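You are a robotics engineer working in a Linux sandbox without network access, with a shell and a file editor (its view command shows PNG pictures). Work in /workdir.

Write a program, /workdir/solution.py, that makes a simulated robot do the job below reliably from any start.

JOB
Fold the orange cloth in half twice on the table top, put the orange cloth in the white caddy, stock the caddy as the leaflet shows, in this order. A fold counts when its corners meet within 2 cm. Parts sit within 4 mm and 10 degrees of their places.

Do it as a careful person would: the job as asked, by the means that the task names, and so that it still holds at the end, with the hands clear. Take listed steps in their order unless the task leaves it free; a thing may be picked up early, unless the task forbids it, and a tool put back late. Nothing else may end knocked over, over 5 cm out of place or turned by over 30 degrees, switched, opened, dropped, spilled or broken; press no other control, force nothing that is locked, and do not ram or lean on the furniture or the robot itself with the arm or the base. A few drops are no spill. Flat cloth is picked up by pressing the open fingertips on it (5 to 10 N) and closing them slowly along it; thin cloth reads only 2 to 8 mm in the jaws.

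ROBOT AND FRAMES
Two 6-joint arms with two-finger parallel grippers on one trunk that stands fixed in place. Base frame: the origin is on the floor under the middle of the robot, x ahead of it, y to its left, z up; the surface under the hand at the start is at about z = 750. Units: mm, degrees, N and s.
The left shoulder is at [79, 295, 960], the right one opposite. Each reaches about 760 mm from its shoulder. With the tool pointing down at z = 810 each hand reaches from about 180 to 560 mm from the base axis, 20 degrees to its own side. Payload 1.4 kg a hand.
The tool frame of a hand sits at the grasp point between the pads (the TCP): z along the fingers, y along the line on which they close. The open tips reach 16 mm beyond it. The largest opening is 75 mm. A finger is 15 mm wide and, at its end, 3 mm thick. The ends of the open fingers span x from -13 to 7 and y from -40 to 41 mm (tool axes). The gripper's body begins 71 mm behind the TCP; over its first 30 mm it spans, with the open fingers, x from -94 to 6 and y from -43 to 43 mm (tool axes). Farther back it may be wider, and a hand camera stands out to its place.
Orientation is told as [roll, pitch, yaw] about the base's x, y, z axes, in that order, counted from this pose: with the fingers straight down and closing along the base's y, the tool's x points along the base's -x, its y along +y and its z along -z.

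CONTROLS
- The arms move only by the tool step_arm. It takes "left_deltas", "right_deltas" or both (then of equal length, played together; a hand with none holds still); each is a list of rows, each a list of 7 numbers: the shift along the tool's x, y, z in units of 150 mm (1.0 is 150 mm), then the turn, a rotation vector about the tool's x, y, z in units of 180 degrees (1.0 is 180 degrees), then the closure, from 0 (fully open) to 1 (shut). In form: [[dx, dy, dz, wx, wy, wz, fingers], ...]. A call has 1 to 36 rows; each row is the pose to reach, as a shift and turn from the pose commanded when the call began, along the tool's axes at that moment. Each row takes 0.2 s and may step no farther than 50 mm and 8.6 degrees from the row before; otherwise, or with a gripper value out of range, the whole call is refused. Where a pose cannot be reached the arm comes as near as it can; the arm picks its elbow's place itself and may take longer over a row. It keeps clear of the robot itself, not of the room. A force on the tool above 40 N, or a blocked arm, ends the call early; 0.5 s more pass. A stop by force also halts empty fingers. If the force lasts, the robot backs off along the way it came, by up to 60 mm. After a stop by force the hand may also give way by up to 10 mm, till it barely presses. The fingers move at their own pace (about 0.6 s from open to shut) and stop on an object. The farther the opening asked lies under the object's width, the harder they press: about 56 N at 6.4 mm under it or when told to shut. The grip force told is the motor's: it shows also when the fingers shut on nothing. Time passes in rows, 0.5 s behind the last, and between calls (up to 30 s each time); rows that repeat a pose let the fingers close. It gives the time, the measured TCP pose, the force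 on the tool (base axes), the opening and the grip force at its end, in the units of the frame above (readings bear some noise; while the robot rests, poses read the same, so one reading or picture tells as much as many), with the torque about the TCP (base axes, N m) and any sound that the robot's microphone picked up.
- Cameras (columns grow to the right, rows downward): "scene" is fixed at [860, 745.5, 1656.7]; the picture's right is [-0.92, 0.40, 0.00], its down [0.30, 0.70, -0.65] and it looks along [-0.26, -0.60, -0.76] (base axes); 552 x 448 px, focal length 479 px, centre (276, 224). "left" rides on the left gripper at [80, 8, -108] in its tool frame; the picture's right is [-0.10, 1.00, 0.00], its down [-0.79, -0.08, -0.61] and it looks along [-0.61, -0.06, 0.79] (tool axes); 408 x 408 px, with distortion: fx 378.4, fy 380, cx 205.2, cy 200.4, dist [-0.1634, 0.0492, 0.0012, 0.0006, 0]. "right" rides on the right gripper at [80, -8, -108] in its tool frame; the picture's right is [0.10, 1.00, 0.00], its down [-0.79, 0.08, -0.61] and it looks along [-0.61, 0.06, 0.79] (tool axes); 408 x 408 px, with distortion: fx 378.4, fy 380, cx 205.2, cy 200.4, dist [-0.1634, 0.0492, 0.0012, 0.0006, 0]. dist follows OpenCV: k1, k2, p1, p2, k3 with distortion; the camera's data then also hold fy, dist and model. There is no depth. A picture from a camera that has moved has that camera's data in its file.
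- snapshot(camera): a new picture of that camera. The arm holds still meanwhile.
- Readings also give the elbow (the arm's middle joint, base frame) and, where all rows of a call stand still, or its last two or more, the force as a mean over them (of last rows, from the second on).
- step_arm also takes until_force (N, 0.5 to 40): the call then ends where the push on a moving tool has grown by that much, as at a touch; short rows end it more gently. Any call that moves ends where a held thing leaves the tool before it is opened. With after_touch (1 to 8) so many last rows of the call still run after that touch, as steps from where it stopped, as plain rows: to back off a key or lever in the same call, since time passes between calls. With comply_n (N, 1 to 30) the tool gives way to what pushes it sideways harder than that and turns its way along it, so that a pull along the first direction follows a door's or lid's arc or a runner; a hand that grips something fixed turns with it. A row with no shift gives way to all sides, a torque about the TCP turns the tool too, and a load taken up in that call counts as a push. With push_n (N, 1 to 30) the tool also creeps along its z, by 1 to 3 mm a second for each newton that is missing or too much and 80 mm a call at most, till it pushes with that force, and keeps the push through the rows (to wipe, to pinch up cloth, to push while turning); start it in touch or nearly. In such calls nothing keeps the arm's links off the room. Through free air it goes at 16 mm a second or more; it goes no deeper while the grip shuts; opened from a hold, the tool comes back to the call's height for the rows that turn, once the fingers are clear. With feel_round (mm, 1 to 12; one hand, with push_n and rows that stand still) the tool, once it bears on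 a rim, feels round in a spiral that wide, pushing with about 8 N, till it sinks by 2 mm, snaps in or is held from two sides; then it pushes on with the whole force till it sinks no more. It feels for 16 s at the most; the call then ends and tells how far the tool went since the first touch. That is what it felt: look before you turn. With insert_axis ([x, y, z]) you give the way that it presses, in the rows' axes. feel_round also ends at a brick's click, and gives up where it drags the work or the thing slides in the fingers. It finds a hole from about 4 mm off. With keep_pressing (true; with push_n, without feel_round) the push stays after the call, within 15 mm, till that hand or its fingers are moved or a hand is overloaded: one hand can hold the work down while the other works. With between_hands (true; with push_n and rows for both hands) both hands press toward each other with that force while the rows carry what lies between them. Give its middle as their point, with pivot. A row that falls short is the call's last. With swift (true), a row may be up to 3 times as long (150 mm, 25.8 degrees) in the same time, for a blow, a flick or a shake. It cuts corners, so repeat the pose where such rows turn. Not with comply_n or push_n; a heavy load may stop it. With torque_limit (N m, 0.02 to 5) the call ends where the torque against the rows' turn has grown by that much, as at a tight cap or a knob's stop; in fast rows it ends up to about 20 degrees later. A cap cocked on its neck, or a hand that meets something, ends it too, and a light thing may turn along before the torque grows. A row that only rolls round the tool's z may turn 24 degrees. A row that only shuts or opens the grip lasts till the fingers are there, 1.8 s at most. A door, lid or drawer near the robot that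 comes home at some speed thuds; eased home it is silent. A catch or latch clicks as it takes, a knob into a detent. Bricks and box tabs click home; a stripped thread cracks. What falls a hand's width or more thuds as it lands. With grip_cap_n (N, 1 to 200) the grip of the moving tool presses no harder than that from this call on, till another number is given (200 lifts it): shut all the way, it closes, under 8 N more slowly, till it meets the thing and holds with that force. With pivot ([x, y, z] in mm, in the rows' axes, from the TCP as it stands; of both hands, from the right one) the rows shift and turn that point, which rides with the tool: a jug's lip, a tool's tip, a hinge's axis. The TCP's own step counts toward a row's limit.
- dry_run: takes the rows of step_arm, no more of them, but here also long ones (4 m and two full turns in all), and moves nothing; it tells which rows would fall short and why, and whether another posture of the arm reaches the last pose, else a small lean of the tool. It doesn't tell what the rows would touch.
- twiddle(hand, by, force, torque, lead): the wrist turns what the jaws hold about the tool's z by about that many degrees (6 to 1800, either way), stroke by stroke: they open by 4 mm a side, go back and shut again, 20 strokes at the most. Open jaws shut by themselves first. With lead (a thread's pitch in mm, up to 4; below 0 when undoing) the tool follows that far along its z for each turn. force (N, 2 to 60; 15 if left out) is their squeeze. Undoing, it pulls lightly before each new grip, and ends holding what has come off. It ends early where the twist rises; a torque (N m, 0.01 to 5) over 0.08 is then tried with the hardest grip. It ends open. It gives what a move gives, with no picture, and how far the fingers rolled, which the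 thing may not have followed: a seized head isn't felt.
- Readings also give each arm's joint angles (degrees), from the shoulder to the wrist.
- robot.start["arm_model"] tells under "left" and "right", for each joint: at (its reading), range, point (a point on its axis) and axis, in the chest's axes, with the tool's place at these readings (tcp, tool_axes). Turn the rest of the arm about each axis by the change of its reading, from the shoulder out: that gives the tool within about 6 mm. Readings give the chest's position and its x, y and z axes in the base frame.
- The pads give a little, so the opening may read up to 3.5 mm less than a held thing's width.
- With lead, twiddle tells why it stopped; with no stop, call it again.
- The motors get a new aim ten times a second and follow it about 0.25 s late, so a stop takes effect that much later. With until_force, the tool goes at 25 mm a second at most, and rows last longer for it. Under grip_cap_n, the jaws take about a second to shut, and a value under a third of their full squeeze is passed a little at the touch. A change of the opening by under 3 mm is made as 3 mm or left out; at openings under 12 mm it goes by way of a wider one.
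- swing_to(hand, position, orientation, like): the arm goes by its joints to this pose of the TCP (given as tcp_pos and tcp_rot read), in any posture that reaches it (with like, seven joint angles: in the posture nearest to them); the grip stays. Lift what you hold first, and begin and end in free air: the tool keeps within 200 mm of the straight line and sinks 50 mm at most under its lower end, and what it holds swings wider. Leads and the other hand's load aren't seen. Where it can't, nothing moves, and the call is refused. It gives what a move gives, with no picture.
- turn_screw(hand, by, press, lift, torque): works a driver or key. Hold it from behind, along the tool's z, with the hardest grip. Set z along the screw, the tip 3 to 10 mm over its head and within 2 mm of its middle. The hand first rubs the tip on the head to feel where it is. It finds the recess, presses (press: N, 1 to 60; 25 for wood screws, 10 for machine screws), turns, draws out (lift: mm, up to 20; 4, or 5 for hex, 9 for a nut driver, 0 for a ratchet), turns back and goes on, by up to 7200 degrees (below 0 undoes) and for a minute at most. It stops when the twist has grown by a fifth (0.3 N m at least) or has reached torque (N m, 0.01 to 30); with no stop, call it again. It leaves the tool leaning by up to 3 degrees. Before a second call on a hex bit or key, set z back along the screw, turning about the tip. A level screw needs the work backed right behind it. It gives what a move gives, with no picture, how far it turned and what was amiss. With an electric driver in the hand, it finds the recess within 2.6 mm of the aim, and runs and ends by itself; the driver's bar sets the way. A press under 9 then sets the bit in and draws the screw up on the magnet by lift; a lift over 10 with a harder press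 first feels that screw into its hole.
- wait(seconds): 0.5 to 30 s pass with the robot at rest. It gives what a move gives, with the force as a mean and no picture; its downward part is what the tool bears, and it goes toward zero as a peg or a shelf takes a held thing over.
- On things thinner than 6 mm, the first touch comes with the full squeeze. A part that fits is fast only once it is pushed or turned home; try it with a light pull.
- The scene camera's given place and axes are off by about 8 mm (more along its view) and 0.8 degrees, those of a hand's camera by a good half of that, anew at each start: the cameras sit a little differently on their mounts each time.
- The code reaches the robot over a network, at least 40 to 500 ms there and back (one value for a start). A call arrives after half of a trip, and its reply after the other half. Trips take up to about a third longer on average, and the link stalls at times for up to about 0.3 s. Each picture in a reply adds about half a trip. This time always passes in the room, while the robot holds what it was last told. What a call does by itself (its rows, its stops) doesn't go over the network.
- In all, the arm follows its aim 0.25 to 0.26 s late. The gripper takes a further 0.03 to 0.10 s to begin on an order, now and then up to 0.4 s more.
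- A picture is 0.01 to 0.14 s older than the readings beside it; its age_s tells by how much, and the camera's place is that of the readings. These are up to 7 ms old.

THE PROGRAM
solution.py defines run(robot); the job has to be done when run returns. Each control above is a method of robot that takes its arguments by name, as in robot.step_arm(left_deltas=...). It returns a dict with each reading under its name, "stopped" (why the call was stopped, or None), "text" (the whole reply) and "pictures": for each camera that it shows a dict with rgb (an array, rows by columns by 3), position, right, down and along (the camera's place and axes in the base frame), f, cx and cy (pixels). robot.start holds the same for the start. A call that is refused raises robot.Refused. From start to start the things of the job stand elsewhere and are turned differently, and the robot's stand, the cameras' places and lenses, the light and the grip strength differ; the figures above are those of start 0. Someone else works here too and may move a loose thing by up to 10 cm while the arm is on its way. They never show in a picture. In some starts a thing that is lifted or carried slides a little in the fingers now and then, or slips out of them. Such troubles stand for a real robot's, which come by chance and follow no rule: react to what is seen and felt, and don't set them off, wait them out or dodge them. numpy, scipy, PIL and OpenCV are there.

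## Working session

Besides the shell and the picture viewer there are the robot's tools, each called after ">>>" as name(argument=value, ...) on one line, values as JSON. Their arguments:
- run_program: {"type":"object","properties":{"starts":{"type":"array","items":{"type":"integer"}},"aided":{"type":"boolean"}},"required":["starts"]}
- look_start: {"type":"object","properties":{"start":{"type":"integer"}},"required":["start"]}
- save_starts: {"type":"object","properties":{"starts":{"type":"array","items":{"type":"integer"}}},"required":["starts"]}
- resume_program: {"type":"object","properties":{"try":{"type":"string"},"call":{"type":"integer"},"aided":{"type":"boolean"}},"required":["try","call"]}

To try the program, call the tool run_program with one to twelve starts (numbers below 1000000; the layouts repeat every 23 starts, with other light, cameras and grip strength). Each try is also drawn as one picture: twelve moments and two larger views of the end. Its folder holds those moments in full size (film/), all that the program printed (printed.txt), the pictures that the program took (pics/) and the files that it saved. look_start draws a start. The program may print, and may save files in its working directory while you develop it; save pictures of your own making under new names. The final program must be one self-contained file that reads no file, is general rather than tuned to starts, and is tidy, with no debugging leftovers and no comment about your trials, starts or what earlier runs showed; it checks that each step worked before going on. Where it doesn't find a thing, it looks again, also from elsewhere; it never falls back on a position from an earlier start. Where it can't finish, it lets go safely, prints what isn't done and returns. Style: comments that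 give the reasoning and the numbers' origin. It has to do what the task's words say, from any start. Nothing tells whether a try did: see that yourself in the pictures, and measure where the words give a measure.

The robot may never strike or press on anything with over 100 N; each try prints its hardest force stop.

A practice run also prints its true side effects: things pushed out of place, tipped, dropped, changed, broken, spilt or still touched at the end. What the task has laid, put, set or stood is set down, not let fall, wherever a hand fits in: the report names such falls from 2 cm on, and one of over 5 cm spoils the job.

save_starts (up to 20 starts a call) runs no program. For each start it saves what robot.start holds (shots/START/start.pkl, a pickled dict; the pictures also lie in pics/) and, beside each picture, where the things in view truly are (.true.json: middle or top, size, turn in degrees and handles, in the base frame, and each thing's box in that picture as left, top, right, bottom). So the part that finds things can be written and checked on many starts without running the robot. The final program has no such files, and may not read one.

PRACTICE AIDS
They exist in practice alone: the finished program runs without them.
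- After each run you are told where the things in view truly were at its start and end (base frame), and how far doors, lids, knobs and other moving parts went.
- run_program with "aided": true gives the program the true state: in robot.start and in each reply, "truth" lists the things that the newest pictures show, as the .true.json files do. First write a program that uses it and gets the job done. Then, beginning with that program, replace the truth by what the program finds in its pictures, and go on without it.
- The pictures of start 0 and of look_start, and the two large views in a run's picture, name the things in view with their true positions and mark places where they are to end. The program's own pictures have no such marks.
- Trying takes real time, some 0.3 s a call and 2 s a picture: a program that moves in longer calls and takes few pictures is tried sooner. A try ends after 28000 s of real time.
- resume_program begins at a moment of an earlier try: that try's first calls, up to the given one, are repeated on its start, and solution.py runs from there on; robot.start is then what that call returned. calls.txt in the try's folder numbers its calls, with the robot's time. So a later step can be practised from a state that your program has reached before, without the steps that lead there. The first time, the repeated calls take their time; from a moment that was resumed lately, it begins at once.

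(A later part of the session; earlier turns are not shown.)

```bash
cd /workdir && cat src/80_stock.py exp/dbg.py exp/tail.py tmp/t15.py tmp/lg.py tmp/pp.py
```

```text
# ------------------------------------------------------------------ stocking the caddy

CADDY_MIDDLE = vec(0, (TRAY_BACK + BLOCK_BACK) / 2, 0)


class Stocking:
    """The holes are beyond the reach of an upright hand. So the caddy is drawn to the place where the
    cloth lay, with its holes toward the parts, and is put back afterwards."""

    def __init__(self, kit):
        self.kit, self.survey, self.room = kit, kit.survey, kit.room
        self.home = self.spot()
        self.seated = []

    def spot(self):
        """The caddy's middle and turn in the room's frame."""
        place, axes = relative(self.room.frame, self.survey.caddy)
        return np.r_[(place + axes @ CADDY_MIDDLE)[:2], heading(axes[:, 0])]

    def pose(self, spots):
        axes = self.room.frame[1] @ about(Z, spots[..., 2])
        return self.room.at(spots[..., 0], spots[..., 1]) - axes @ CADDY_MIDDLE, axes

    def seat(self, part, caddy=None):
        """Where a part's foot belongs."""
        return carried(caddy or self.survey.caddy, vec(HOLE_X[self.kit.parts.index(part)], HOLE_Y, BLOCK_TOP - HOLE_DEPTH))

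    def follow(self):
        for part in self.seated:
            self.kit.note(part, (self.seat(part), np.eye(3)))

    def locate(self, arm):
        """Looks for the caddy around where it is thought to be."""
        views = []
        for attempt in range(4):
            views.append(self.survey.look(arm, self.survey.caddy_corners(), 320 + 50 * attempt, earlier=views))
            view = views[-1].without(self.kit.balls())
            if self.survey.see_caddy(view, 30):
                return self.follow()
            score, spot = spot_caddy(view)    # someone may have moved it
            if score > 0.58 or attempt == 1:
                self.survey.guess(self.survey.CADDY, spot if score > 0.58 else self.survey.x[self.survey.CADDY],
                                  np.diag(vec(20, 20, 6) ** 2))
                self.follow()
                if self.survey.see_caddy(views[-1].without(self.kit.balls()), 48):
                    return self.follow()
        raise Trouble("the caddy was lost from sight")

    def wall_grip(self, spots):
        """The arm and the grip on one of the tray's walls, in the caddy's frame, that suit the whole way."""
        side = CADDY_HALF - WALL / 2
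        walls = np.array([*[(s * side, y, 90) for s in (-1, 1) for y in range(-75, 60, 20)],
                          *[(x, TRAY_BACK + WALL / 2, 0) for x in range(-100, 101, 25)]])
        grips = grid(range(len(walls)), (0, 180), range(-35, 46, 5))
        walls = walls[grips[:, 0].astype(int)]
        # The fingertips end 4 mm above the tray's floor.
        local = placed(np.c_[walls[:, :2], np.full(len(walls), TRAY_FLOOR + 7)], tool(walls[:, 2] + grips[:, 1], grips[:, 2]))
        riders = [part.name for part in self.seated]
        best = (np.inf, None, None)
        for arm in self.kit.arms:
            rooms = np.min([joint_room(arm.joints(compose(self.pose(spot), local))) for spot in spots], 0)
            tried = np.argsort(-rooms.min(1))[:150]
            costs = (np.maximum(20 - rooms[tried], 0) ** 2).sum(1) / 100 + 1000 * (rooms[tried].min(1) < 2)
            but = ("caddy", self.room.other(arm).side)
            for i, spot in enumerate(spots):
                poses = compose(self.pose(spot), chosen(local, tried))
                costs += self.room.strain(arm, poses, 26, (*but, *riders, "cloth") if i else but) / (len(spots) if i else 1)
            if costs.min() < best[0]:
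                best = costs.min(), arm, chosen(local, tried[costs.argmin()])
        if best[0] > 500:
            raise Trouble("no hand can draw the caddy")
        return best[1:]

    def draw(self, marks):
        """Slides the caddy through these spots by a wall of its tray."""
        for _ in range(3):
            way = np.vstack([self.spot(), marks])
            way[0, 2] = way[1, 2] + wrap(way[0, 2] - way[1, 2])
            spots = np.vstack([np.linspace(a, b, int(max(norm(b - a) / 25, 2)), endpoint=False)
                               for a, b in zip(way[:-1], way[1:])] + [way[-1]])
            arm, local = self.wall_grip(spots)
            self.room.park(self.room.other(arm))
            self.room.travel(arm, shifted(compose(self.survey.caddy, local), 55 * Z), opening=FULL_GAP)
            if not self.survey.see_caddy(self.survey.picture(arm).without(self.kit.balls()), 18):
                self.locate(arm)
                self.room.travel(arm, shifted(compose(self.survey.caddy, local), 55 * Z))
            grasp = compose(self.survey.caddy, local)
            arm.move(shifted(grasp, 22 * Z), speed=100, opening=26)
            arm.move(grasp, speed=50)
            grip({arm: [0] * 2}, grip_cap_n=200)
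            held = 0.8 < arm.gap < 9 and apart(arm.pose, grasp)[0] < 7
            if held:
                held = not arm.move(*[compose(self.pose(spot), local) for spot in spots[1:]], speed=70, free=False)
                arm.relax()
            place, axes = compose(arm.pose, relative(local, (np.zeros(3), np.eye(3))))
            moved = compose((place, axes), relative(self.survey.caddy, (np.zeros(3), np.eye(3))))
            self.survey.guess(self.survey.CADDY, np.r_[place[:2], heading(axes[:, 0])], np.diag(vec(12, 12, 5) ** 2))
            self.follow()
            if "cloth" in self.room.things:
                self.room.things["cloth"][:, :2] = carried(moved, self.room.things["cloth"][:, :3])[:, :2]
            grip({arm: [24] * 2})
            arm.move(shifted(arm.pose, 20 * Z), shifted(arm.pose, 60 * Z), speed=100)
            self.locate(arm)
            off = self.spot() - marks[-1]
            if norm(off[:2]) < 22 and abs(wrap(off[2])) < 10:
                return
            # Go on from the mark that lies ahead.
            marks = marks[min(norm(way[:, None] - self.spot())[:, 0].argmin(), len(marks) - 1):]
        raise Trouble("the caddy could not be drawn to its place")

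    def turning(self):
        """Where the caddy is turned: nearer to the edge, so that its corners clear the things behind."""
        return np.array([(self.home[0] + 20, 160, 0), (self.home[0] + 60, 150, -90)])

    def bring(self):
        # The parts' board reaches up to 140 mm to the left of the brush.
        lefts = self.room.local(self.kit.balls()[:, :3])[:, 0] - self.kit.balls()[:, 3]
        limit = min(lefts.min() - 18, self.room.local(self.kit.parts[-1].pose[0])[0] - 140)
        self.draw(np.vstack([self.turning(), (np.clip(limit - CADDY_HALF, 150, 300), 140, -90)]))

    def put_back(self):
        self.draw(np.vstack([self.turning()[::-1], self.home]))

    def sighted_seat(self, part, view):
        """A part's seat as this very picture shows it, which is free of the arm's errors."""
        if not self.survey.see_caddy(view, 15):
            return None
        sighting = sight_caddy(view, relative(self.survey.caddy, view.pose), 0)
        if sighting is None:
            return self.seat(part)
        mouth = self.seat(part, (np.zeros(3), np.eye(3))) + HOLE_DEPTH * Z
        return carried(view.pose, (mouth - sighting[0][0]) @ sighting[0][1]) - HOLE_DEPTH * Z

    def insert(self, arm, part, hold):
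        """Sets the held part into its hole. Returns its pose in the hand."""
        kit, foot = self.kit, self.seat(part)
        pose = kit.setting(arm, part, hold, foot)
        self.room.travel(arm, shifted(pose, (HOLE_DEPTH + 35) * Z), speed=170)
        for attempt in range(5):
            view = self.survey.picture(arm)
            hold = kit.in_hand(arm, part, hold, view)
            seen = self.sighted_seat(part, view.without(np.vstack([kit.balls(), part.balls(compose(arm.pose, hold))])))
            foot = foot if seen is None else seen
            pose = kit.setting(arm, part, hold, foot, pose)
            over = shifted(pose, (HOLE_DEPTH + (6 if attempt else 12)) * Z)
            arm.move(over, speed=60)
            if attempt:
                arm.settle(over, 1.2, 3)
                arm.move(shifted(pose, (HOLE_DEPTH - 14) * Z), speed=25, free=False)
                if (arm.pose[0] - pose[0])[2] < HOLE_DEPTH - 5:
                    break
                arm.move(shifted(arm.pose, 12 * Z), speed=50, free=False)    # it stood on the rim
        else:
            raise Trouble(f"the {part.name} does not enter its hole")
        for push in (3, 10):
            # The hole leads now: go straight down from where it has put the hand.
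            arm.move((at_height(arm.pose[0], pose[0][2] - push), pose[1]), speed=35, free=False)
            if (arm.pose[0] - pose[0])[2] < 3:
                break
        return hold

    def sits(self, part, view):
        """How far a part is off its seat (mm sideways, mm up) in a picture, or None if it isn't seen there."""
        foot = self.sighted_seat(part, view.without(self.kit.balls()))
        foot = self.seat(part) if foot is None else foot
        pose, share = part.fit(view, (foot + 5 * Z, np.eye(3)), (3, 3, 12, 3, 3), self.kit.others(part), HOLE_DEPTH + 1)
        off = carried(pose, HOLE_DEPTH * Z) - foot - HOLE_DEPTH * Z
        return (norm(off[:2]), off[2]) if share > SEEN else None

    def stock(self, part):
        kit = self.kit
        if not part.upright and not part.slim:
            kit.stand_up(part)
        arm, hold, _ = kit.take(part, [self.seat(part)], (GRIP_HEIGHTS[part.name],))
        hold = self.insert(arm, part, hold)
        off = self.sits(part, kit.release(arm, part, hold))
        if off is None or max(off) > 4:
            raise Trouble(f"the {part.name} does not sit in its hole: {off}")
        self.seated.append(part)
        self.follow()


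# ---- development only
import pickle, os, time, traceback
np.set_printoptions(suppress=True,precision=1,linewidth=220)
LOG=[]; NOW={}; _F=open('log.txt','w')
START=int(os.getcwd().split('start')[-1]) if 'start' in os.getcwd() else int(os.environ.get('K',0))
def log(*a): print(f"{NOW.get('t',0):6.1f} c{NOW.get('n',0)}",*a,file=_F,flush=True)
def extra(r): return ' '.join(l for l in r['text'].split('\n') if not l.startswith(('left_','right_','chest','time_s','stopped','truth','left joints','right joints')))[:200]
class Spy:
    def __init__(s,r): s.r=r; s.start=r.start; s.Refused=r.Refused; NOW['robot']=s; NOW['truth']=r.start.get('truth')
    def __getattr__(s,n):
        def f(**k):
            o=getattr(s.r,n)(**k); NOW['t']=o.get('time_s',NOW.get('t',0)); NOW['n']=NOW.get('n',0)+1; NOW['reply']=o
            if n=='snapshot': NOW['truth']=o.get('truth')
            return o
        return f
def loc(p): 
    r=NOW['S'].room
    return p if r.frame is None else r.local(p)
_drive=drive
def drive(paths,free=True,**o):
    s=_drive(paths,free,**o)
    for a,p in paths.items():
        log('  go',a.side[0],len(p),loc(fingertips(a)),'e',a.pose[0]-p[-1][0],turn_of(a.pose[1]@p[-1][1].T),'F',a.force,'gap',a.gap,s or '',extra(NOW['reply']) if s else '')
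    return s
_grip=grip
def grip(o,**k):
    s=_grip(o,**k); log('  grip',[(a.side[0],round(r[-1],1),a.gap) for a,r in o.items()],k or '',s or ''); return s
_init=Survey.__init__
def init(s,*a): NOW['S']=s; _init(s,*a)
Survey.__init__=init
_picture=Survey.picture
def picture(s,arm):
    v=_picture(s,arm); LOG.append(dict(view=v,truth=NOW['truth'],t=NOW.get('t'),x=s.x.copy(),mounts=dict(s.mounts),frame=s.room.frame,tool=arm.pose,tag=traceback.extract_stack()[-3].name)); v.n=len(LOG)-1
    log('PIC',len(LOG)-1,arm.side,LOG[-1]['tag']); return v
Survey.picture=picture
def scene():
    v=View(NOW['robot'].snapshot(camera='scene')['pictures']['scene']); v.side='scene'
    LOG.append(dict(view=v,truth=NOW['truth'],t=NOW.get('t'),frame=NOW['S'].room.frame,tag='scene')); return len(LOG)-1
def traced(cls,name,show=lambda r:r):
    f=getattr(cls,name)
    def g(*a,**k):
        t=time.process_time(); r=f(*a,**k); log(name,show(r),f'{time.process_time()-t:.2f}s'); return r
    setattr(cls,name,g)
traced(Survey,'see_caddy'); traced(Survey,'see_edge'); traced(Room,'route',lambda r:(len(r[0]),round(r[1],1))); traced(Survey,'vantage',lambda r:r is not None)
def find(truth,name,key='centre'):
    return next((t for t in truth or () if t['name']==name and key in t),None)
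def save():
    out=[dict(e,view={k:x for k,x in vars(e['view']).items() if k not in('tone','clear')}) for e in LOG]
    S=NOW.get('S')
    pickle.dump(dict(pics=out,start=NOW['robot'].start.get('truth'),x=S and S.x,cov=S and S.cov,mounts=S and S.mounts,frame=S and S.room.frame),open('log.pkl','wb'))


_run=run
def run(robot):
    try: _run(Spy(robot))
    except Exception as e:
        log(traceback.format_exc()); print('CRASH',repr(e)[:200])
    finally: save()
from pp import *
for k,D in runs('02[23]_*'):
    V=[e['view'] for e in D['pics'] if e['tag']=='run' and e['view'].side=='right'][:2]; t0=time.time()
    class Rb: start=pickle.load(open(f'/workdir/shots/{k%23}/start.pkl','rb'))
    S=Survey(Rb); S.x=D['x']; S.room.frame=D['frame']; S.publish(); K=Kit(S); out=[]
    for a in K.arms: a.reading=PARKED[a.side]
    for p in K.parts: K.note(p,K.recognise(p,V))
    out=[str(None if p.pose is None else round(norm(mid(p,p.pose)-est(D,k,D['T'][p.name]['centre'])))) for p in K.parts]
    K.views=V; K.find=lambda p:S.room.boxes.pop('unknown'); K.begin(); St=Stocking(K); t1=time.time()
    def show(a,l): return f"{a.side[0]}{np.degrees(np.arctan2(-l[1][2,0],-l[1][2,2])):.0f}"
    for p in K.parts:
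        if not p.upright:
            fs=K.free_spots()
            try: a,l,f=K.plan(p,fs,(GRIP_HEIGHTS[p.name]-5,GRIP_HEIGHTS[p.name]-17)); out.append(f'up {p.name[:3]} {len(fs)} {show(a,l)} {S.room.local(f).round()[:2]}'); K.note(p,(f,np.eye(3)))
            except Trouble as e: out.append(f'NO {p.name[:3]} {len(fs)} {S.room.local(p.pose[0]).round()} {heading(p.pose[1][:,2]@D["frame"][1]):.0f}'); K.note(p,(S.room.at(650,60),np.eye(3)))
    def draw(marks):
        way=np.vstack([St.spot(),marks]); spots=np.vstack([np.linspace(a,b,int(max(norm(b-a)/25,2)),endpoint=False) for a,b in zip(way[:-1],way[1:])]+[way[-1]])
        a,l=St.wall_grip(spots); out.append(f'draw {marks[-1][0]:.0f} {show(a,l)} {l[0][:2].round()}'); p=St.pose(marks[-1]); S.guess(S.CADDY,np.r_[p[0][:2],heading(p[1][:,0])],np.eye(3)); St.follow()
    St.draw=draw; St.bring()
    for p in K.parts:
        try: a,l,f=K.plan(p,[St.seat(p)],(GRIP_HEIGHTS[p.name],)); out.append(show(a,l))
        except Trouble as e: out.append('NO')
        St.seated.append(p); St.follow()
    St.put_back(); print(k,*out,f'{t1-t0:.1f} {time.time()-t1:.1f}')
import sys,pickle,glob,os,time; sys.path.insert(0,'/workdir/tmp'); sys.path.insert(0,'/workdir')
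from lib import *
from mont import mont
np.set_printoptions(suppress=True,precision=1,linewidth=220)
def load(d):
    D=pickle.load(open((d if '/' in d else '/workdir/runs/'+d)+'/log.pkl','rb'))
    for e in D['pics']:
        v=View.__new__(View); vars(v).update(e['view']); v.tone=np.sqrt(v.rgb.astype(np.float32)+4); v.clear=np.ones(v.rgb.shape[:2],np.float32)
        if v.side!='scene':
            v.first=v.pose; hide_hand(v,D['mounts'][v.side],v.gap)
        e['view']=v
    return D
def final(D,v):
    v.pose=compose(flawed(v.side,v.q,D['x'][:18] if v.side=='left' else D['x'][18:36]),D['mounts'][v.side]); return v
def bgr(v): return v.rgb[:,:,::-1].copy()
def find(truth,name,key='centre'): return next((t for t in truth or () if t['name']==name and key in t),None)
def dots(im,sp,c=(0,255,0),k=1):
    for p in np.reshape(sp,(-1,2)): cv2.circle(im,(int((p[0]+.5)*k),int((p[1]+.5)*k)),0 if k==1 else 1,c,-1)
    return im
from t2 import *
TN=dict(zip(OUTLINES,('sealed blue spray','small refill bottle','small water bottle','orange funnel','neck brush')))
def est(D,k,p):
    return carried(flat_pose(D['x'][-3:]),(vec(*p)-flat_pose(CAD[k%23])[0])@flat_pose(CAD[k%23])[1])
def runs(pat):
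    for d in sorted(glob.glob(f'/workdir/runs/{pat}')):
        D=load(d); k=int(d.split('start')[1])
        if D['frame'] is None: continue
        D['T']={}
        for e in D['pics']:
            if e['view'].side!='scene': final(D,e['view'])
            for n,m in TN.items():
                t=find(e['truth'],m)
                if t: D['T'][n]=t
        yield k,D
def mid(p,pose): return carried(pose,p.length/2*Z)
def draw(im,v,p,pose,c=(0,255,0),k=1): return dots(im,v.project(carried(pose,p.edges((v.pose[0]-pose[0])@pose[1])[0])),c,k)
```

View /workdir/start0/pics/000_scene.png

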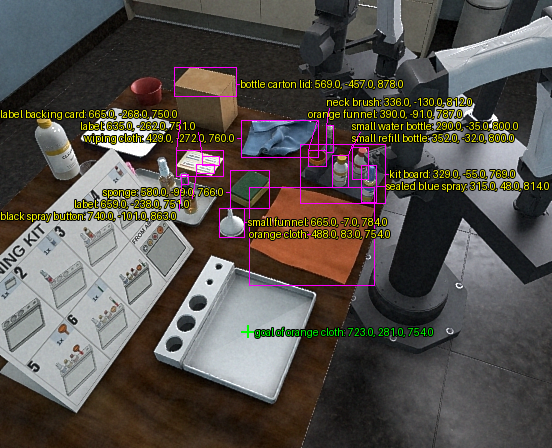

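```bash
cd /workdir; cat exp/c2.py exp/cl.py
```

```text
class C2(Cl):
    def spath(s,t,over=20):
        sn=np.sin(np.radians(t)); z0=-min(22,75*sn-8)
        return [(y,z,float(np.clip((9-z)/sn,9,75))) for y,z in((-over-14,z0),(-11,z0),(-9,-8),(-4,1),(-2,4))]
    def pads(s,a,x,a0,sides=(1,-1),t0=40):
        out=[]
        for sg in sides:
            for t in(25,30,35,40,45):
                for an in range(-40,41,10):
                    pad=(t,an,sg); out.append((strain(a,[s.low(x,*w,pad) for w in s.spath(t)[::2]],60,s.things)+((t-t0)/20)**2+((an-a0)/40)**2,pad))
        return sorted(out)
    def scoop(s,a,x,pad,over=20):
        R=s.pad(*pad); log('scoop',a.side,x,pad); P=s.spath(pad[0],over)
        trav(a,contrive({a:(s.at(x,-15,100),R,60)},s.things)[0][a],opening=P[0][2]); dy=0
        for k in range(3):
            low=lambda y,z,g: s.low(x,y+dy,z,g,pad)
            a.move(low(P[0][0],20,P[0][2]),speed=120,opening=P[0][2]); a.rest(); snap(a)
            a.move(low(*P[0]),low(*P[1]),speed=50)
            for y,z,g in P[2:]: a.move(low(y,z,g),speed=40,opening=g)
            grip({a:[0,0]}); a.rest(); snap(a)
            log('scooped',a.gap,s.lt(a)); print('s',pad[0],a.gap,end=' ')
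            if a.gap<18: break
            grip({a:[50,50]}); dy-=5
        assert 1<a.gap<18
    def drag(s,a,p,d,N=4,top=2):
        at=s.at; R=tool(a.bearing(at(*p)),10)
        P=contrive({a:(at(p[0],p[1],top),R,0)},s.things,spare=10)[0][a]; R=P[1]
        trav(a,contrive({a:(at(p[0],p[1],110),R,0)},s.things)[0][a],opening=0)
        a.move(placed(at(p[0],p[1],top+38),R),placed(at(p[0],p[1],top+12),R),speed=100); f0=a.force
        a.move(P,a.leaning(P,TIP,-N*Z),speed=30,free=False); p0=s.lt(a); more=0*X
        for k in range(3):
            Q=placed(at(*(p0+d+more)[:2],top),R); a.move(a.leaning(Q,TIP,-N*Z),speed=40,free=False); e=at_height(p0+d-s.lt(a),0); log('dragged',p0-p,e,a.force-f0)
            if norm(e)<3: break
            more=more+e*.8
        e=s.lt(a); a.move(placed(at(e[0],e[1],top+16),R),placed(at(e[0],e[1],90),R),speed=80)
        return p0,e-p0
    def test(s,tag,p,d,N,top=8):
        C0=s.C; p0,done=s.drag(s.L,at_height(p,0),d,N,top); C=s.inspect(tag,280)
        log('TEST',tag,N,'finger',p0.round(),done.round(),'moves',(C-C0).round().astype(int).tolist()); return C
    def bring(s,over=18):
        C=s.inspect('start',280,d=380)
        for k in range(6):
            e=vec(over-hang(C[0]),over-hang(C[1])); i=int(abs(e).argmax())
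            if abs(e).max()<6: break
            u=unit(at_height(C[1]-C[0],0)); p=C[i]+u*(30,-30)[i]; p[1]=max(12+max(e[i],0),p[1]+20)
            s.drag(s.L,at_height(p,0),-Y*e[i]); C=s.inspect('dragged',280,d=380)
        print('d',k,end=' '); return C
    def fold1(s,over=18,tm=30,free=205,tl=None):
        E=s; L,Rt,at=E.L,E.R,E.at; C=s.bring(); NL,NR=C[:2]
        pads={L:E.pads(L,NL[0]+22,15)[0],Rt:E.pads(Rt,NR[0]-22,-15)[0]}; log(list(pads.values())); pads={a:p[1] for a,p in pads.items()}
        o={}; trav(L,HOME['left'])
        for a,i,dx in((Rt,1,-22),(L,0,22)):
            E.scoop(a,C[i][0]+dx,pads[a]); c0=C[i]; C=E.st('scooped'); o[a]=C[i]-E.lt(a); log('in hand',o[a],c0[0]-E.lt(a)[0],hang(c0))
        span=245-o[Rt][0]+o[L][0]-2; xr=max(E.lt(Rt)[0]-15,362); xs={L:xr-span,Rt:xr}; Rs={a:E.pad(tl or pads[a][0],*pads[a][1:]) for a in pads}; Rm={a:E.pad(tm,*pads[a][1:]) for a in pads}
        def go(prof,speed,R): return s.go([{a:(vec(xs[a],*f(a)),R[a]) for a in xs} for f in prof],speed)
        far={a:np.sqrt((230-norm(o[a][1:]))**2-85**2)-over for a in xs}
        s.go([{a:(E.lt(a)+vec(0,-10,40),Rm[a]) for a in xs}],60)
        for k in range(3):
            go([lambda a:(-45,235),lambda a:(-45,110)],110,Rm); s.st('hang')
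            go([lambda a:(30,100),lambda a:(far[a],85)],90,Rm); s.st('swept'); log('hands',[E.lt(a) for a in xs],list(far.values()))
            go([lambda a:(118-over,95),lambda a:(73-over,82),lambda a:(38-over,52)],70,Rs); C=s.st('back')
            for a in xs: a.rest(); snap(a)
            h={L:hang(C[3]),Rt:hang(C[2])}; print('o',[round(x) for x in h.values()],end=' ')
            if max(abs(x-over) for x in h.values())<9: break
            for a in xs: far[a]+=np.clip(h[a]-over,-35,35)*.8
        dx=(C[3][0]+C[2][0]-(xs[L]+o[L][0]+xs[Rt]+o[Rt][0]))/2
        end={a:vec(xs[a]+dx,norm(o[a][1:])-h[a],9) for a in xs}
        s.go([{a:(end[a]+vec(0,y,z),Rs[a]) for a in Rs} for y,z in((4,16),(0,0))],50); s.st('laid'); log('hands',[E.lt(a) for a in xs])
        for a in Rs: a.rest(); snap(a)
        E.letgo(pads); trav(Rt,HOME['right'])
        return E.inspect('F1',xr-100,2)
    def letgo(s,pads,g=20):
        P={a:a.pose for a in pads}
        for a in pads: a.opening=g
        for y,z in((-8,3),(-32,8),(-40,50)): s.go([{a:(s.loc(P[a][0]+P[a][1]@TIP)+vec(0,y,z),P[a][1]) for a in pads}],40,g)
        for a in pads: a.rest(); snap(a)
def hang(c): return -c[1] if c[1]>-3 else np.hypot(c[1],min(c[2]-3,0))
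class Cl(Exp):
    def st(s,tag,show=False):
        r=snap(s.L,'scene'); c=find(r,'orange cloth')
        if c is None: c=find(snap(s.L),'orange cloth')
        C=s.T.inv(c['own_corners'])[s.idx]-vec(0,-170,750); s.C=C
        d=[round(norm(C[i]-C[j])) for i,j in((0,3),(1,2),(0,1),(2,3),(0,2),(1,3))]
        log('STATE',tag,len(LOG)-1,C.round().astype(int).tolist(),c['top_z'],d)
        if show: print(tag,d[:show],end=' | ')
        return C
    def pad(s,t,a,sg):
        n=vec(0,np.cos(np.radians(t)),np.sin(np.radians(t))); d=np.cos(np.radians(a))*vec(0,n[2],-n[1])+np.sin(np.radians(a))*X
        return s.things.frame[1]@np.c_[np.cross(sg*n,d),sg*n,d]
    def go(s,pts,speed,gap=5,firm=(1,1,1)):
        """pts: list of {arm:(local point,axes)}"""
        like={a:a.pose for a in pts[0]}; P={a:[] for a in pts[0]}
        for pt in pts:
            like,c=contrive({a:(s.at(*p),R,gap) for a,(p,R) in pt.items()},s.things,firmness=firm,like=like)
            log(' way',round(c,1),[(turn_of(pt[a][1].T@like[a][1]).round(),round(a.room(like[a]))) for a in pt])
            for a in pt: P[a].append(like[a])
        return glide(P,speed,False)
    def lt(s,a): return s.loc(tip(a))
    def drag(s,a,p,d,N=4):
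        at=s.at; R=tool(a.bearing(at(*p)),10)
        P=contrive({a:(at(p[0],p[1],2),R,0)},s.things,spare=10)[0][a]; R=P[1]
        trav(a,contrive({a:(at(p[0],p[1],110),R,0)},s.things)[0][a],opening=0)
        a.move(placed(at(p[0],p[1],40),R),placed(at(p[0],p[1],14),R),speed=100); f0=a.force
        a.move(P,a.leaning(P,TIP,-N*Z),speed=30,free=False); p0=s.lt(a); more=0*X
        for k in range(3):
            Q=placed(at(*(p0+d+more)[:2],2),R); a.move(a.leaning(Q,TIP,-N*Z),speed=40,free=False); e=at_height(p0+d-s.lt(a),0); log('dragged',p0-p,e,a.force-f0)
            if norm(e)<3: break
            more=more+e*.8
        e=s.lt(a); a.move(placed(at(e[0],e[1],18),R),placed(at(e[0],e[1],90),R),speed=80)
    def low(s,x,y,z,g,pad): return placed(s.at(x,y,z),s.pad(*pad),TIP-pad[2]*g/2*Y)
    def pads(s,a,x,a0,sides=(1,-1),t0=55):
        out=[]
        for sg in sides:
            for t in(35,40,45,50,55,60):
                for an in range(-30 if sg>0 else -60,61 if sg>0 else 31,10):
                    pad=(t,an,sg); out.append((strain(a,[s.low(x,y,z,g,pad) for y,z,g in((-45,-30,60),(-11,-16,46),(-2,1,8))],40,s.things)+((t-t0)/20)**2+((an-a0)/40)**2,pad))
        return sorted(out)
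    def scoop(s,a,x,pad):
        R=s.pad(*pad); log('scoop',a.side,x,pad)
        trav(a,contrive({a:(s.at(x,-60,100),R,60)},s.things)[0][a],opening=66); dy=0
        for k in range(3):
            low=lambda y,z,g: s.low(x,y+dy,z,g,pad)
            a.move(low(-45,-30,66),speed=120,opening=66); a.rest(); snap(a)
            a.move(low(-28,-32,66),low(-12,-30,66),speed=60)
            for y,z,g in((-10,-16,44),(-5,-5,22),(-2,1,9)): a.move(low(y,z,g),speed=40,opening=g)
            grip({a:[0,0]}); snap(a)
            log('scooped',a.gap,s.lt(a)); print('s',a.gap,end=' ')
            if a.gap<18: break
            grip({a:[50,50]}); dy-=5
        assert 1<a.gap<18
    def letgo(s,pads,g=20):
        P={a:a.pose for a in pads}; up={a:pads[a][2]*P[a][1][:,1] for a in pads}
        for a in pads: a.opening=g
        glide({a:[P[a],P[a]] for a in pads},50,False)
        for y,z in((-32,-6),(-55,25)): s.go([{a:(s.loc(P[a][0]+P[a][1]@TIP)+vec(0,y,z),P[a][1]) for a in pads}],50,g)
        for a in pads: a.rest(); snap(a)
    def inspect(s,tag,x,n=0,a=None,d=300):
        a=a or s.L; s.view(a,s.at(x,30,0),d); return s.st(tag,n)
    def fold1(s,over=20,tm=35,free=205):
        E=s; L,Rt,at=E.L,E.R,E.at
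        C=E.inspect('start',280,d=380)
        for k in range(5):
            NL,NR,FR,FL=C; e=vec(over-hang(NL),over-hang(NR)); log('need',e)
            if abs(e).max()<6: break
            u=unit(at_height(NR-NL,0)); v=np.cross(Z,u); w=np.clip(.5+.9*(e[1]-e[0])/max(abs(e).max(),1)*np.sign(e.sum()),.15,.85)
            d=e[0]+w*(e[1]-e[0]); p=NL+u*w*245+v*(over+14); p[1]=max(p[1],14); E.drag(L,at_height(p,0),-Y*d); C=E.inspect('dragged',280,d=380)
        print('d',k,end=' ')
        pads={L:E.pads(L,NL[0]+22,10)[0],Rt:E.pads(Rt,NR[0]-22,-10)[0]}; log(list(pads.values())); pads={a:p[1] for a,p in pads.items()}
        o={}; trav(L,HOME['left'])
        for a,i,dx in((Rt,1,-22),(L,0,22)):
            E.scoop(a,C[i][0]+dx,pads[a]); c0=C[i]; C=E.st('scooped'); o[a]=C[i]-E.lt(a); log('in hand',o[a],c0[0]-E.lt(a)[0],hang(c0))
        span=245-o[Rt][0]+o[L][0]-2; xr=max(E.lt(Rt)[0]-15,362); xs={L:xr-span,Rt:xr}; Rs={a:E.pad(*pads[a]) for a in pads}; Rm={a:E.pad(tm,*pads[a][1:]) for a in pads}
        def go(prof,speed,R): return s.go([{a:(vec(xs[a],*f(a)),R[a]) for a in xs} for f in prof],speed)
        far={a:np.sqrt(free**2-85**2)-over for a in xs}
        s.go([{a:(E.lt(a)+vec(0,-10,40),Rs[a]) for a in xs}],60)
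        for k in range(3):
            go([lambda a:(-45,200),lambda a:(-45,110)],110,Rm); s.st('hang')
            go([lambda a:(30,100),lambda a:(far[a],85)],90,Rm); s.st('swept')
            go([lambda a:(100,95),lambda a:(55,82),lambda a:(20,52)],70,Rs); C=s.st('back')
            for a in xs: a.rest(); snap(a)
            h={L:hang(C[3]),Rt:hang(C[2])}; print('o',[round(x) for x in h.values()],end=' ')
            if max(abs(x-over) for x in h.values())<7: break
            for a in xs: far[a]+=np.clip(h[a]-over,-35,35)*.9
        dx=(C[3][0]+C[2][0]-(xs[L]+o[L][0]+xs[Rt]+o[Rt][0]))/2
        end={a:vec(xs[a]+dx,norm(o[a][1:])-h[a],7) for a in xs}
        s.go([{a:(end[a]+vec(0,y,z),Rs[a]) for a in Rs} for y,z in((4,16),(0,0))],50); s.st('laid')
        for a in Rs: snap(a)
        E.letgo(pads); trav(Rt,HOME['right'])
        return E.inspect('F1',xr-100,2)
    def fold2(s,C,h=100,ym=15,d=24):
        E=s; NL,NR,FR,FL=C; ends={1:(NR+FR)/2,-1:(NL+FL)/2}; opts=[]
        for a in(E.L,E.R):
            for sg in(1,-1):
                c0,p0=E.pads(a,ends[sg][0]-sg*d,-10*sg,(sg,))[0]; c1,p1=E.pads(a,ends[-sg][0]+sg*d,-p0[1],(-sg,))[0]
                opts.append((c0+c1+(sg>0)*.5,a.side,sg,p0,p1))
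        log(sorted(opts)); _,side,sg,q0,q1=min(opts); a=E.A[side]; a is E.R and trav(E.L,HOME['left']); print(side[0],sg,end=' ')
        i,j=((1,2),(0,3))[::sg]; E.scoop(a,ends[sg][0]-sg*d,q0); C=E.st('scooped'); o=(C[i[0]]+C[i[1]])/2-E.lt(a); log('in hand',o,ends[sg][0]-E.lt(a)[0],hang(ends[sg]))
        B=(C[j[0]]+C[j[1]])/2; p0=E.lt(a); p1=vec(B[0]+o[0],norm(o[1:])-hang(B),12); pts=[]
        for k in np.linspace(0,1,9)[1:]:
            w=np.sin(np.pi*k); p=p0+(p1-p0)*(.5-.5*np.cos(np.pi*k))+vec(0,ym*w,h*w); t=q0[0]+(q1[0]-q0[0])*k
            pts.append({a:(p,E.pad(t+(75-t)*w,q0[1]+(q1[1]-q0[1])*k,sg)@turn(-sg*180*k*Z))})
        E.go(pts[:4],70); E.st('mid'); E.go(pts[4:],70); E.st('laid'); snap(a); E.letgo({a:q1},24)
        if a is E.R: trav(a,HOME['right'])
        return E.inspect('F2',B[0]+sg*50,6,d=240),sg
    def transfer(s,C,sg,d=30,tr=35):
        E=s; c=C.mean(0); x=c[0]+sg*d; a=E.L; _,pad=E.pads(a,x,0)[0]; E.scoop(a,x,pad); E.st('scooped'); R=E.pad(*pad); xt=75 if sg<0 else 10
        E.go([{a:(vec(*p),R)} for p in((x,0,30),(x,10,130),(xt,150,130))],120); E.st('carried')
        R=E.pad(45,*pad[1:]); E.go([{a:(vec(*p),R)} for p in((xt,160,90),(xt,145,50),(xt,120,14))],60); E.st('laid'); snap(a)
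        R=E.pad(tr,*pad[1:]); pad=(tr,*pad[1:]); a.move(s.low(xt,118,8,20,pad),opening=20,speed=40,free=False); E.st('open')
        E.go([{a:(vec(*p),R)} for p in((xt,108,22),(xt,98,50),(xt,90,110))],50,20)
        s.view(a,s.at(xt+sg*30,140,0),240); return s.st('F3',6)
def hang(c): return -c[1] if c[1]>-3 else np.hypot(c[1],min(c[2]-3,0))*(1+.25*min(1,abs(min(c[2]-3,0))/40)*(abs(c[1])>8))
```

```bash
cd /workdir && cat exp/common.py exp/o1.py; ls runs | tail -30; cat fake.py; cat tmp/t2.py; cat show.py
```

```text
TIP=FINGERTIPS
def tip(a): return a.pose[0]+a.pose[1]@TIP
HOME={s:(vec(230,470*k,1000),tool(20*k,20)) for s,k in(('left',1),('right',-1))}
SIGHT=unit(vec(-.42,0,.907))
def looks(a,target,dist,tilt=0,da=0,roll=0,low=880):
    best=None
    for t in np.arange(-20,66,5.):
        for d in dist*np.array([1,1.15,1.3,1.5,1.8,2.1]):
            R=tool(a.bearing(target)+da,t,roll); p=target-R@(SIGHT*d+vec(80,0,-108))
            cost=abs(t-tilt)+(d/dist-1)*40
            if (best is None or cost<best[0]) and p[2]>low and a.room((p,R))>5: best=(cost,(p,R))
def trav(a,p,**k): return a.move(*a.arc(a.pose,p),**k)
START=int(os.getcwd().split('start')[-1]) if 'start' in os.getcwd() else int(os.environ.get('K',0))
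class Exp:
    def __init__(s,robot):
        s.robot=robot; S=s.S=Survey(robot); s.A=S.arms; s.L,s.R=S.arms['left'],S.arms['right']; s.T=Loc(robot); log(os.getcwd())
        S.guess_caddy(vec(*s.T.o[:2],s.T.yaw))
        c=find(robot.start,'orange cloth'); s.key=tuple(int(x) for x in c['centre'][:2])
        C0=s.T.inv(c['own_corners']); d=C0-C0.mean(0); s.idx=[int(np.argmax(d[:,0]*a+d[:,1]*b)) for a,b in((-1,-1),(1,-1),(1,1),(-1,1))]
        for k,a in s.A.items(): a.swing(HOME[k])
        for k,a in s.A.items():
            V=[]
            for dist,tilt,da,roll in((330,10,-15,25),(330,30,20,-30),(300,20,0,30)):
                p=looks(a,s.W(40,30,760),dist,tilt,da,roll,900)
                if p is None: continue
                trav(a,p); V.append(S.picture(a))
            S.mounts[k]=true_mount(V,S.mounts[k]); log('cal',k,[(S.add(v,48),round(S.surprise)) for v in V]); trav(a,HOME[k])
        log('caddy',S.x[-3:]-np.r_[s.T.o[:2],s.T.yaw]); s.ex,s.ey=S.caddy[1].T[:2]
        s.things=Room(); s.things.frame=(s.W(0,-170,750),S.caddy[1]); EXTRA.update(frame=lambda:s.things.frame,mounts=lambda:dict(S.mounts)); s.at=s.things.at; s.loc=s.things.local
        s.things.things=np.array([(*s.W(*s.T.inv([*t['centre'][:2],0])[:2],z),19) for t in robot.start['truth'] if t['name'] in('sealed blue spray','small refill bottle','small water bottle','orange funnel','neck brush') for z in np.linspace(765,max(765,2*t['centre'][2]-756-15),4)])
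    def W(s,x,y,z): c=s.S.caddy; return at_height(c[0]+c[1]@vec(x,y,0),z)
    def inv(s,p): c=s.S.caddy; return (p-at_height(c[0],0))@c[1]
    def state(s,tag,a=None):
        r=snap(a or s.L,'scene'); c=find(r,'orange cloth')
        if c is None: c=find(snap(a or s.L),'orange cloth')
        C=s.T.inv(c['own_corners'])[s.idx]
        t=(tag,C.round().astype(int).tolist(),c['top_z'],c['lies_open'],[round(norm(C[i]-C[j])) for i,j in((0,3),(1,2),(0,1),(2,3),(0,2),(1,3))]); log(*t)
        s.C=C
        if tag[0]=='F': print(tag,*t[2:],end=' | ')
        return [s.W(*c[:2],750) for c in C]
    def facing(s,a,p,closing):
        az=heading(closing)+90; return tool(az if abs(wrap(az-a.bearing(p)))<90 else az+180)
    def way(s,G,pts,speed,gap=5,firm=(1,1,1)):
        """G: arm->axes, pts: list of {arm:point}"""
        like={a:a.pose for a in G}; P={a:[] for a in G}
        for pt in pts:
            like,c=contrive({a:(pt[a],G[a],gap) for a in G},s.things,firmness=firm,like=like)
            log(' way',round(c,1),[(turn_of(G[a].T@like[a][1]).round(),round(a.room(like[a]))) for a in G])
            for a in G: P[a].append(like[a])
        return glide(P,speed,False)
    def pinch(s,W,gap,N=10,z=751.5,step=4):
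        """W: arm->(point,axes)"""
        P,c=contrive({a:(at_height(p,z),R,gap) for a,(p,R) in W.items()},s.things,firmness=(12,.6,4),spare=10); log('pinch',c,[turn_of(W[a][1].T@P[a][1]) for a in W])
        G={a:P[a][1] for a in W}
        up=contrive({a:(at_height(p,885),G[a],gap) for a,(p,R) in W.items()},s.things)[0]
        for a in W: trav(a,up[a],opening=gap)
        s.way(G,[{a:at_height(W[a][0],z+h) for a in W} for h in(80,35)],120,gap)
        glide({a:[placed(at_height(W[a][0],z+10),G[a])] for a in W},40); f0={a:a.force for a in W}
        glide({a:[P[a],a.leaning(P[a],TIP,-7*Z)] for a in W},30,False)
        for a in W: log('touch',a.force-f0[a],s.inv(tip(a))-s.inv(at_height(W[a][0],z)))
        def press(): glide({a:[a.leaning((at_height(P[a][0],a.pose[0][2]),G[a]),TIP,-N*Z)] for a in W},60,False)
        press()
        for a in W: log('press',a.force-f0[a],s.inv(tip(a))-s.inv(at_height(W[a][0],z))); snap(a)
        for k in range(4):
            st=grip({a:[*np.linspace(a.opening,min(10,a.opening),int(max(b.opening for b in W)/step)-1)[1:],0,0] for a in W})
            log('shut',[(a.gap,a.force[2],s.inv(tip(a))-s.inv(at_height(W[a][0],z))) for a in W],(st or '')[:60])
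            if not st: break
            press()
        print([a.gap for a in W],end=' ')
        return G
    def view(s,a,tg,d=330):
        trav(a,looks(a,tg,d,-10),opening=75); a.rest(); snap(a)
NAMES=('sealed blue spray','small refill bottle','small water bottle','orange funnel','neck brush')
def run(robot):
    S=Survey(robot); V=S.begin(); room=S.room; L,R=S.arms['left'],S.arms['right']
    T=robot.start['truth']; c=find(T,'white caddy','top')
    if c: print('caddy',S.x[-3:]-np.r_[c['top'][:2],c['yaw']],'edge',room.local(S.caddy[0]),wrap(S.x[-1]-S.x[-4]),end=' ')
    kit=room.at(*grid((400,650),(10,250),(40,)).T); V=[]
    for a in (R,R,R,L,L):
        V.append(S.look(a,kit,380,earlier=V)); S.see_edge(V[-1])
        if len(V)==3: room.park(R)
    S.see_edge(S.look(L,room.at(*grid((140,430),(-20,290),(0,)).T),380)); room.park(L); scene()
    P={}
    for e in LOG:
        for n in NAMES:
            t=find(e['truth'],n)
            if t: P[n]=t
    for n,t in P.items():
        room.things[n]=np.array([(*t['centre'][:2],z,24) for z in np.linspace(765,t['foot_top_z'][1]-15,4)]) if t['tilt']<30 else np.array([(*t['centre'],55)])
    room.boxes['unknown']=[box(room.frame,(-900,900),(285,900),(0,75)),box(room.frame,(-900,900),(370,900),(0,280)),box(room.frame,(400,640),(0,280),(0,40))]
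    for n,t in P.items():
        p=vec(*t['centre']); mount=S.mounts['right']
        turns=grid(range(-40,41,20),(35,45,55,65),(-30,0,30),(170,200,240)); axes=tool(R.bearing(p)+turns[:,0],turns[:,1],turns[:,2])
        poses=placed(p,axes,mount[0]+SIGHT*turns[:,3:]); cost=room.strain(R,poses,75,margin=25)+turns[:,3]/100+np.random.rand(len(turns))*.6
        if cost.min()<6: room.travel(R,chosen(poses,cost.argmin())); S.picture(R)
    print('t',NOW['t'])
018_start21
018_start3
018_start8
018_start9
019_start17
019_start6
020_start0
020_start17
020_start21
020_start3
020_start8
021_start0
021_start17
021_start21
021_start31
021_start54
021_start77
021_start8
022_start230
022_start254
022_start278
022_start302
022_start326
022_start350
022_start374
022_start398
022_start422
022_start446
022_start470
022_start494
# kinematic stand-in for the robot, to catch plain bugs before a run
import pickle,sys,json,os,time,numpy as np
os.makedirs('/workdir/tmp/fk',exist_ok=True); os.chdir('/workdir/tmp/fk')
G={}; exec(compile(open('/workdir/tmp/sol.py').read(),'/workdir/tmp/sol.py','exec'),G)
class R:
    class Refused(Exception): pass
    def __init__(s,n):
        s.start=pickle.load(open(f'/workdir/shots/{n}/start.pkl','rb')); s.start['truth']=json.load(open(f'/workdir/shots/{n}/pics/000_scene.true.json'))['things']
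        s.c={h:(np.array(s.start[h+'_tcp_pos']),G['from_rpy'](s.start[h+'_tcp_rot'])) for h in('left','right')}; s.t=0; s.gap={h:75. for h in s.c}
        s.m={h:G['stated_mount'](s,h) for h in s.c}
    def rep(s):
        r=dict(s.start); r['stopped']=None; r['text']=''; r['time_s']=round(s.t,1); r['pictures']=dict(r['pictures'])
        for h,(p,A) in s.c.items():
            r[h+'_tcp_pos']=p.tolist(); r[h+'_tcp_rot']=G['to_rpy'](A).tolist(); c=G['compose']((p,A),s.m[h]); r[h+'_finger_gap']=max(s.gap[h],3)
            r['pictures'][h]=dict(r['pictures'][h],position=c[0],right=c[1][:,0],down=c[1][:,1],along=c[1][:,2])
        return r
    def step_arm(s,**k):
        for h in s.c:
            if h+'_deltas' in k:
                d=np.array(k[h+'_deltas']); assert len(d)<=36; p,A=s.c[h]; s.c[h]=(p+A@d[-1,:3]*150,A@G['turn'](d[-1,3:6]*180)); s.gap[h]=75*(1-d[-1,6]); assert 0<=d[:,6].min()<=d[:,6].max()<=1
        s.t+=len(d)*.2+.7; return s.rep()
    def swing_to(s,hand,position,orientation): s.c[hand]=(np.array(position),G['from_rpy'](orientation)); s.t+=2.5; return s.rep()
    def snapshot(s,camera): s.t+=.3; return s.rep()
    def wait(s,seconds): s.t+=seconds; return s.rep()
G["Survey"].see_caddy=lambda s,*a:True
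G["Survey"].see_edge=lambda s,*a:True
G['true_mount']=lambda v,m:m
if os.path.exists('/workdir/exp/fakes.py'): exec(open('/workdir/exp/fakes.py').read(),G)
for n in sys.argv[1:]: r=R(int(n)); t=time.process_time(); G['START']=int(n); G['run'](r); print(n,'time',round(r.t),'cpu',round(time.process_time()-t,1))
from lg import *
import json
CAD={}
for k in range(23):
    for f in glob.glob(f'/workdir/shots/{k}/pics/*.true.json'):
        c=find(json.load(open(f))['things'],'white caddy','top')
        if c: CAD[k]=vec(*c['top'][:2],c['yaw'])
CAD[13]=CAD[20]
if __name__=='__main__':
    ims=[];lb=[];out=[];t0=time.time()
    for k in sorted(map(int,os.listdir('/workdir/shots'))):
        v=View(pickle.load(open(f'/workdir/shots/{k}/start.pkl','rb'))['pictures']['scene']); s,p=spot_caddy(v); e=p-CAD[k%23]; e[2]=wrap(e[2])
        ok=norm(e[:2])<45 and abs(e[2])<12; out.append(f"{k}:{s:.2f}{'' if ok else '!'}")
        if not ok or s<.55:
            im=bgr(v); dots(im,v.project(carried(flat_pose(p),caddy_edges(vec(0,0,900))[0]))); ims.append(im); lb.append(f'{k} {s:.2f}')
    print(' '.join(out),time.time()-t0); mont(ims[:12],'/workdir/tmp/a.png',4,.6,lb)
import sys; sys.path.insert(0,'/workdir/tmp')
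from lg import *
# show.py cols scale run i,j,k [run i,j,k ...]
cols,scale=int(sys.argv[1]),float(sys.argv[2]); ims=[];lb=[]
for run,idx in zip(sys.argv[3::2],sys.argv[4::2]):
    L=pickle.load(open(f'runs/{run}/log.pkl','rb'))['pics']
    for i in map(int,idx.split(',')):
        im=L[i]['view']['rgb'][:,:,::-1]; s=L[i]['view']['side']
        ims.append(im[:340] if s!='scene' else im[60:400,100:508]); lb.append(f'{run[9:]}:{i}{s[0]}')
mont(ims,'tmp/a.png',cols,scale,lb)
```

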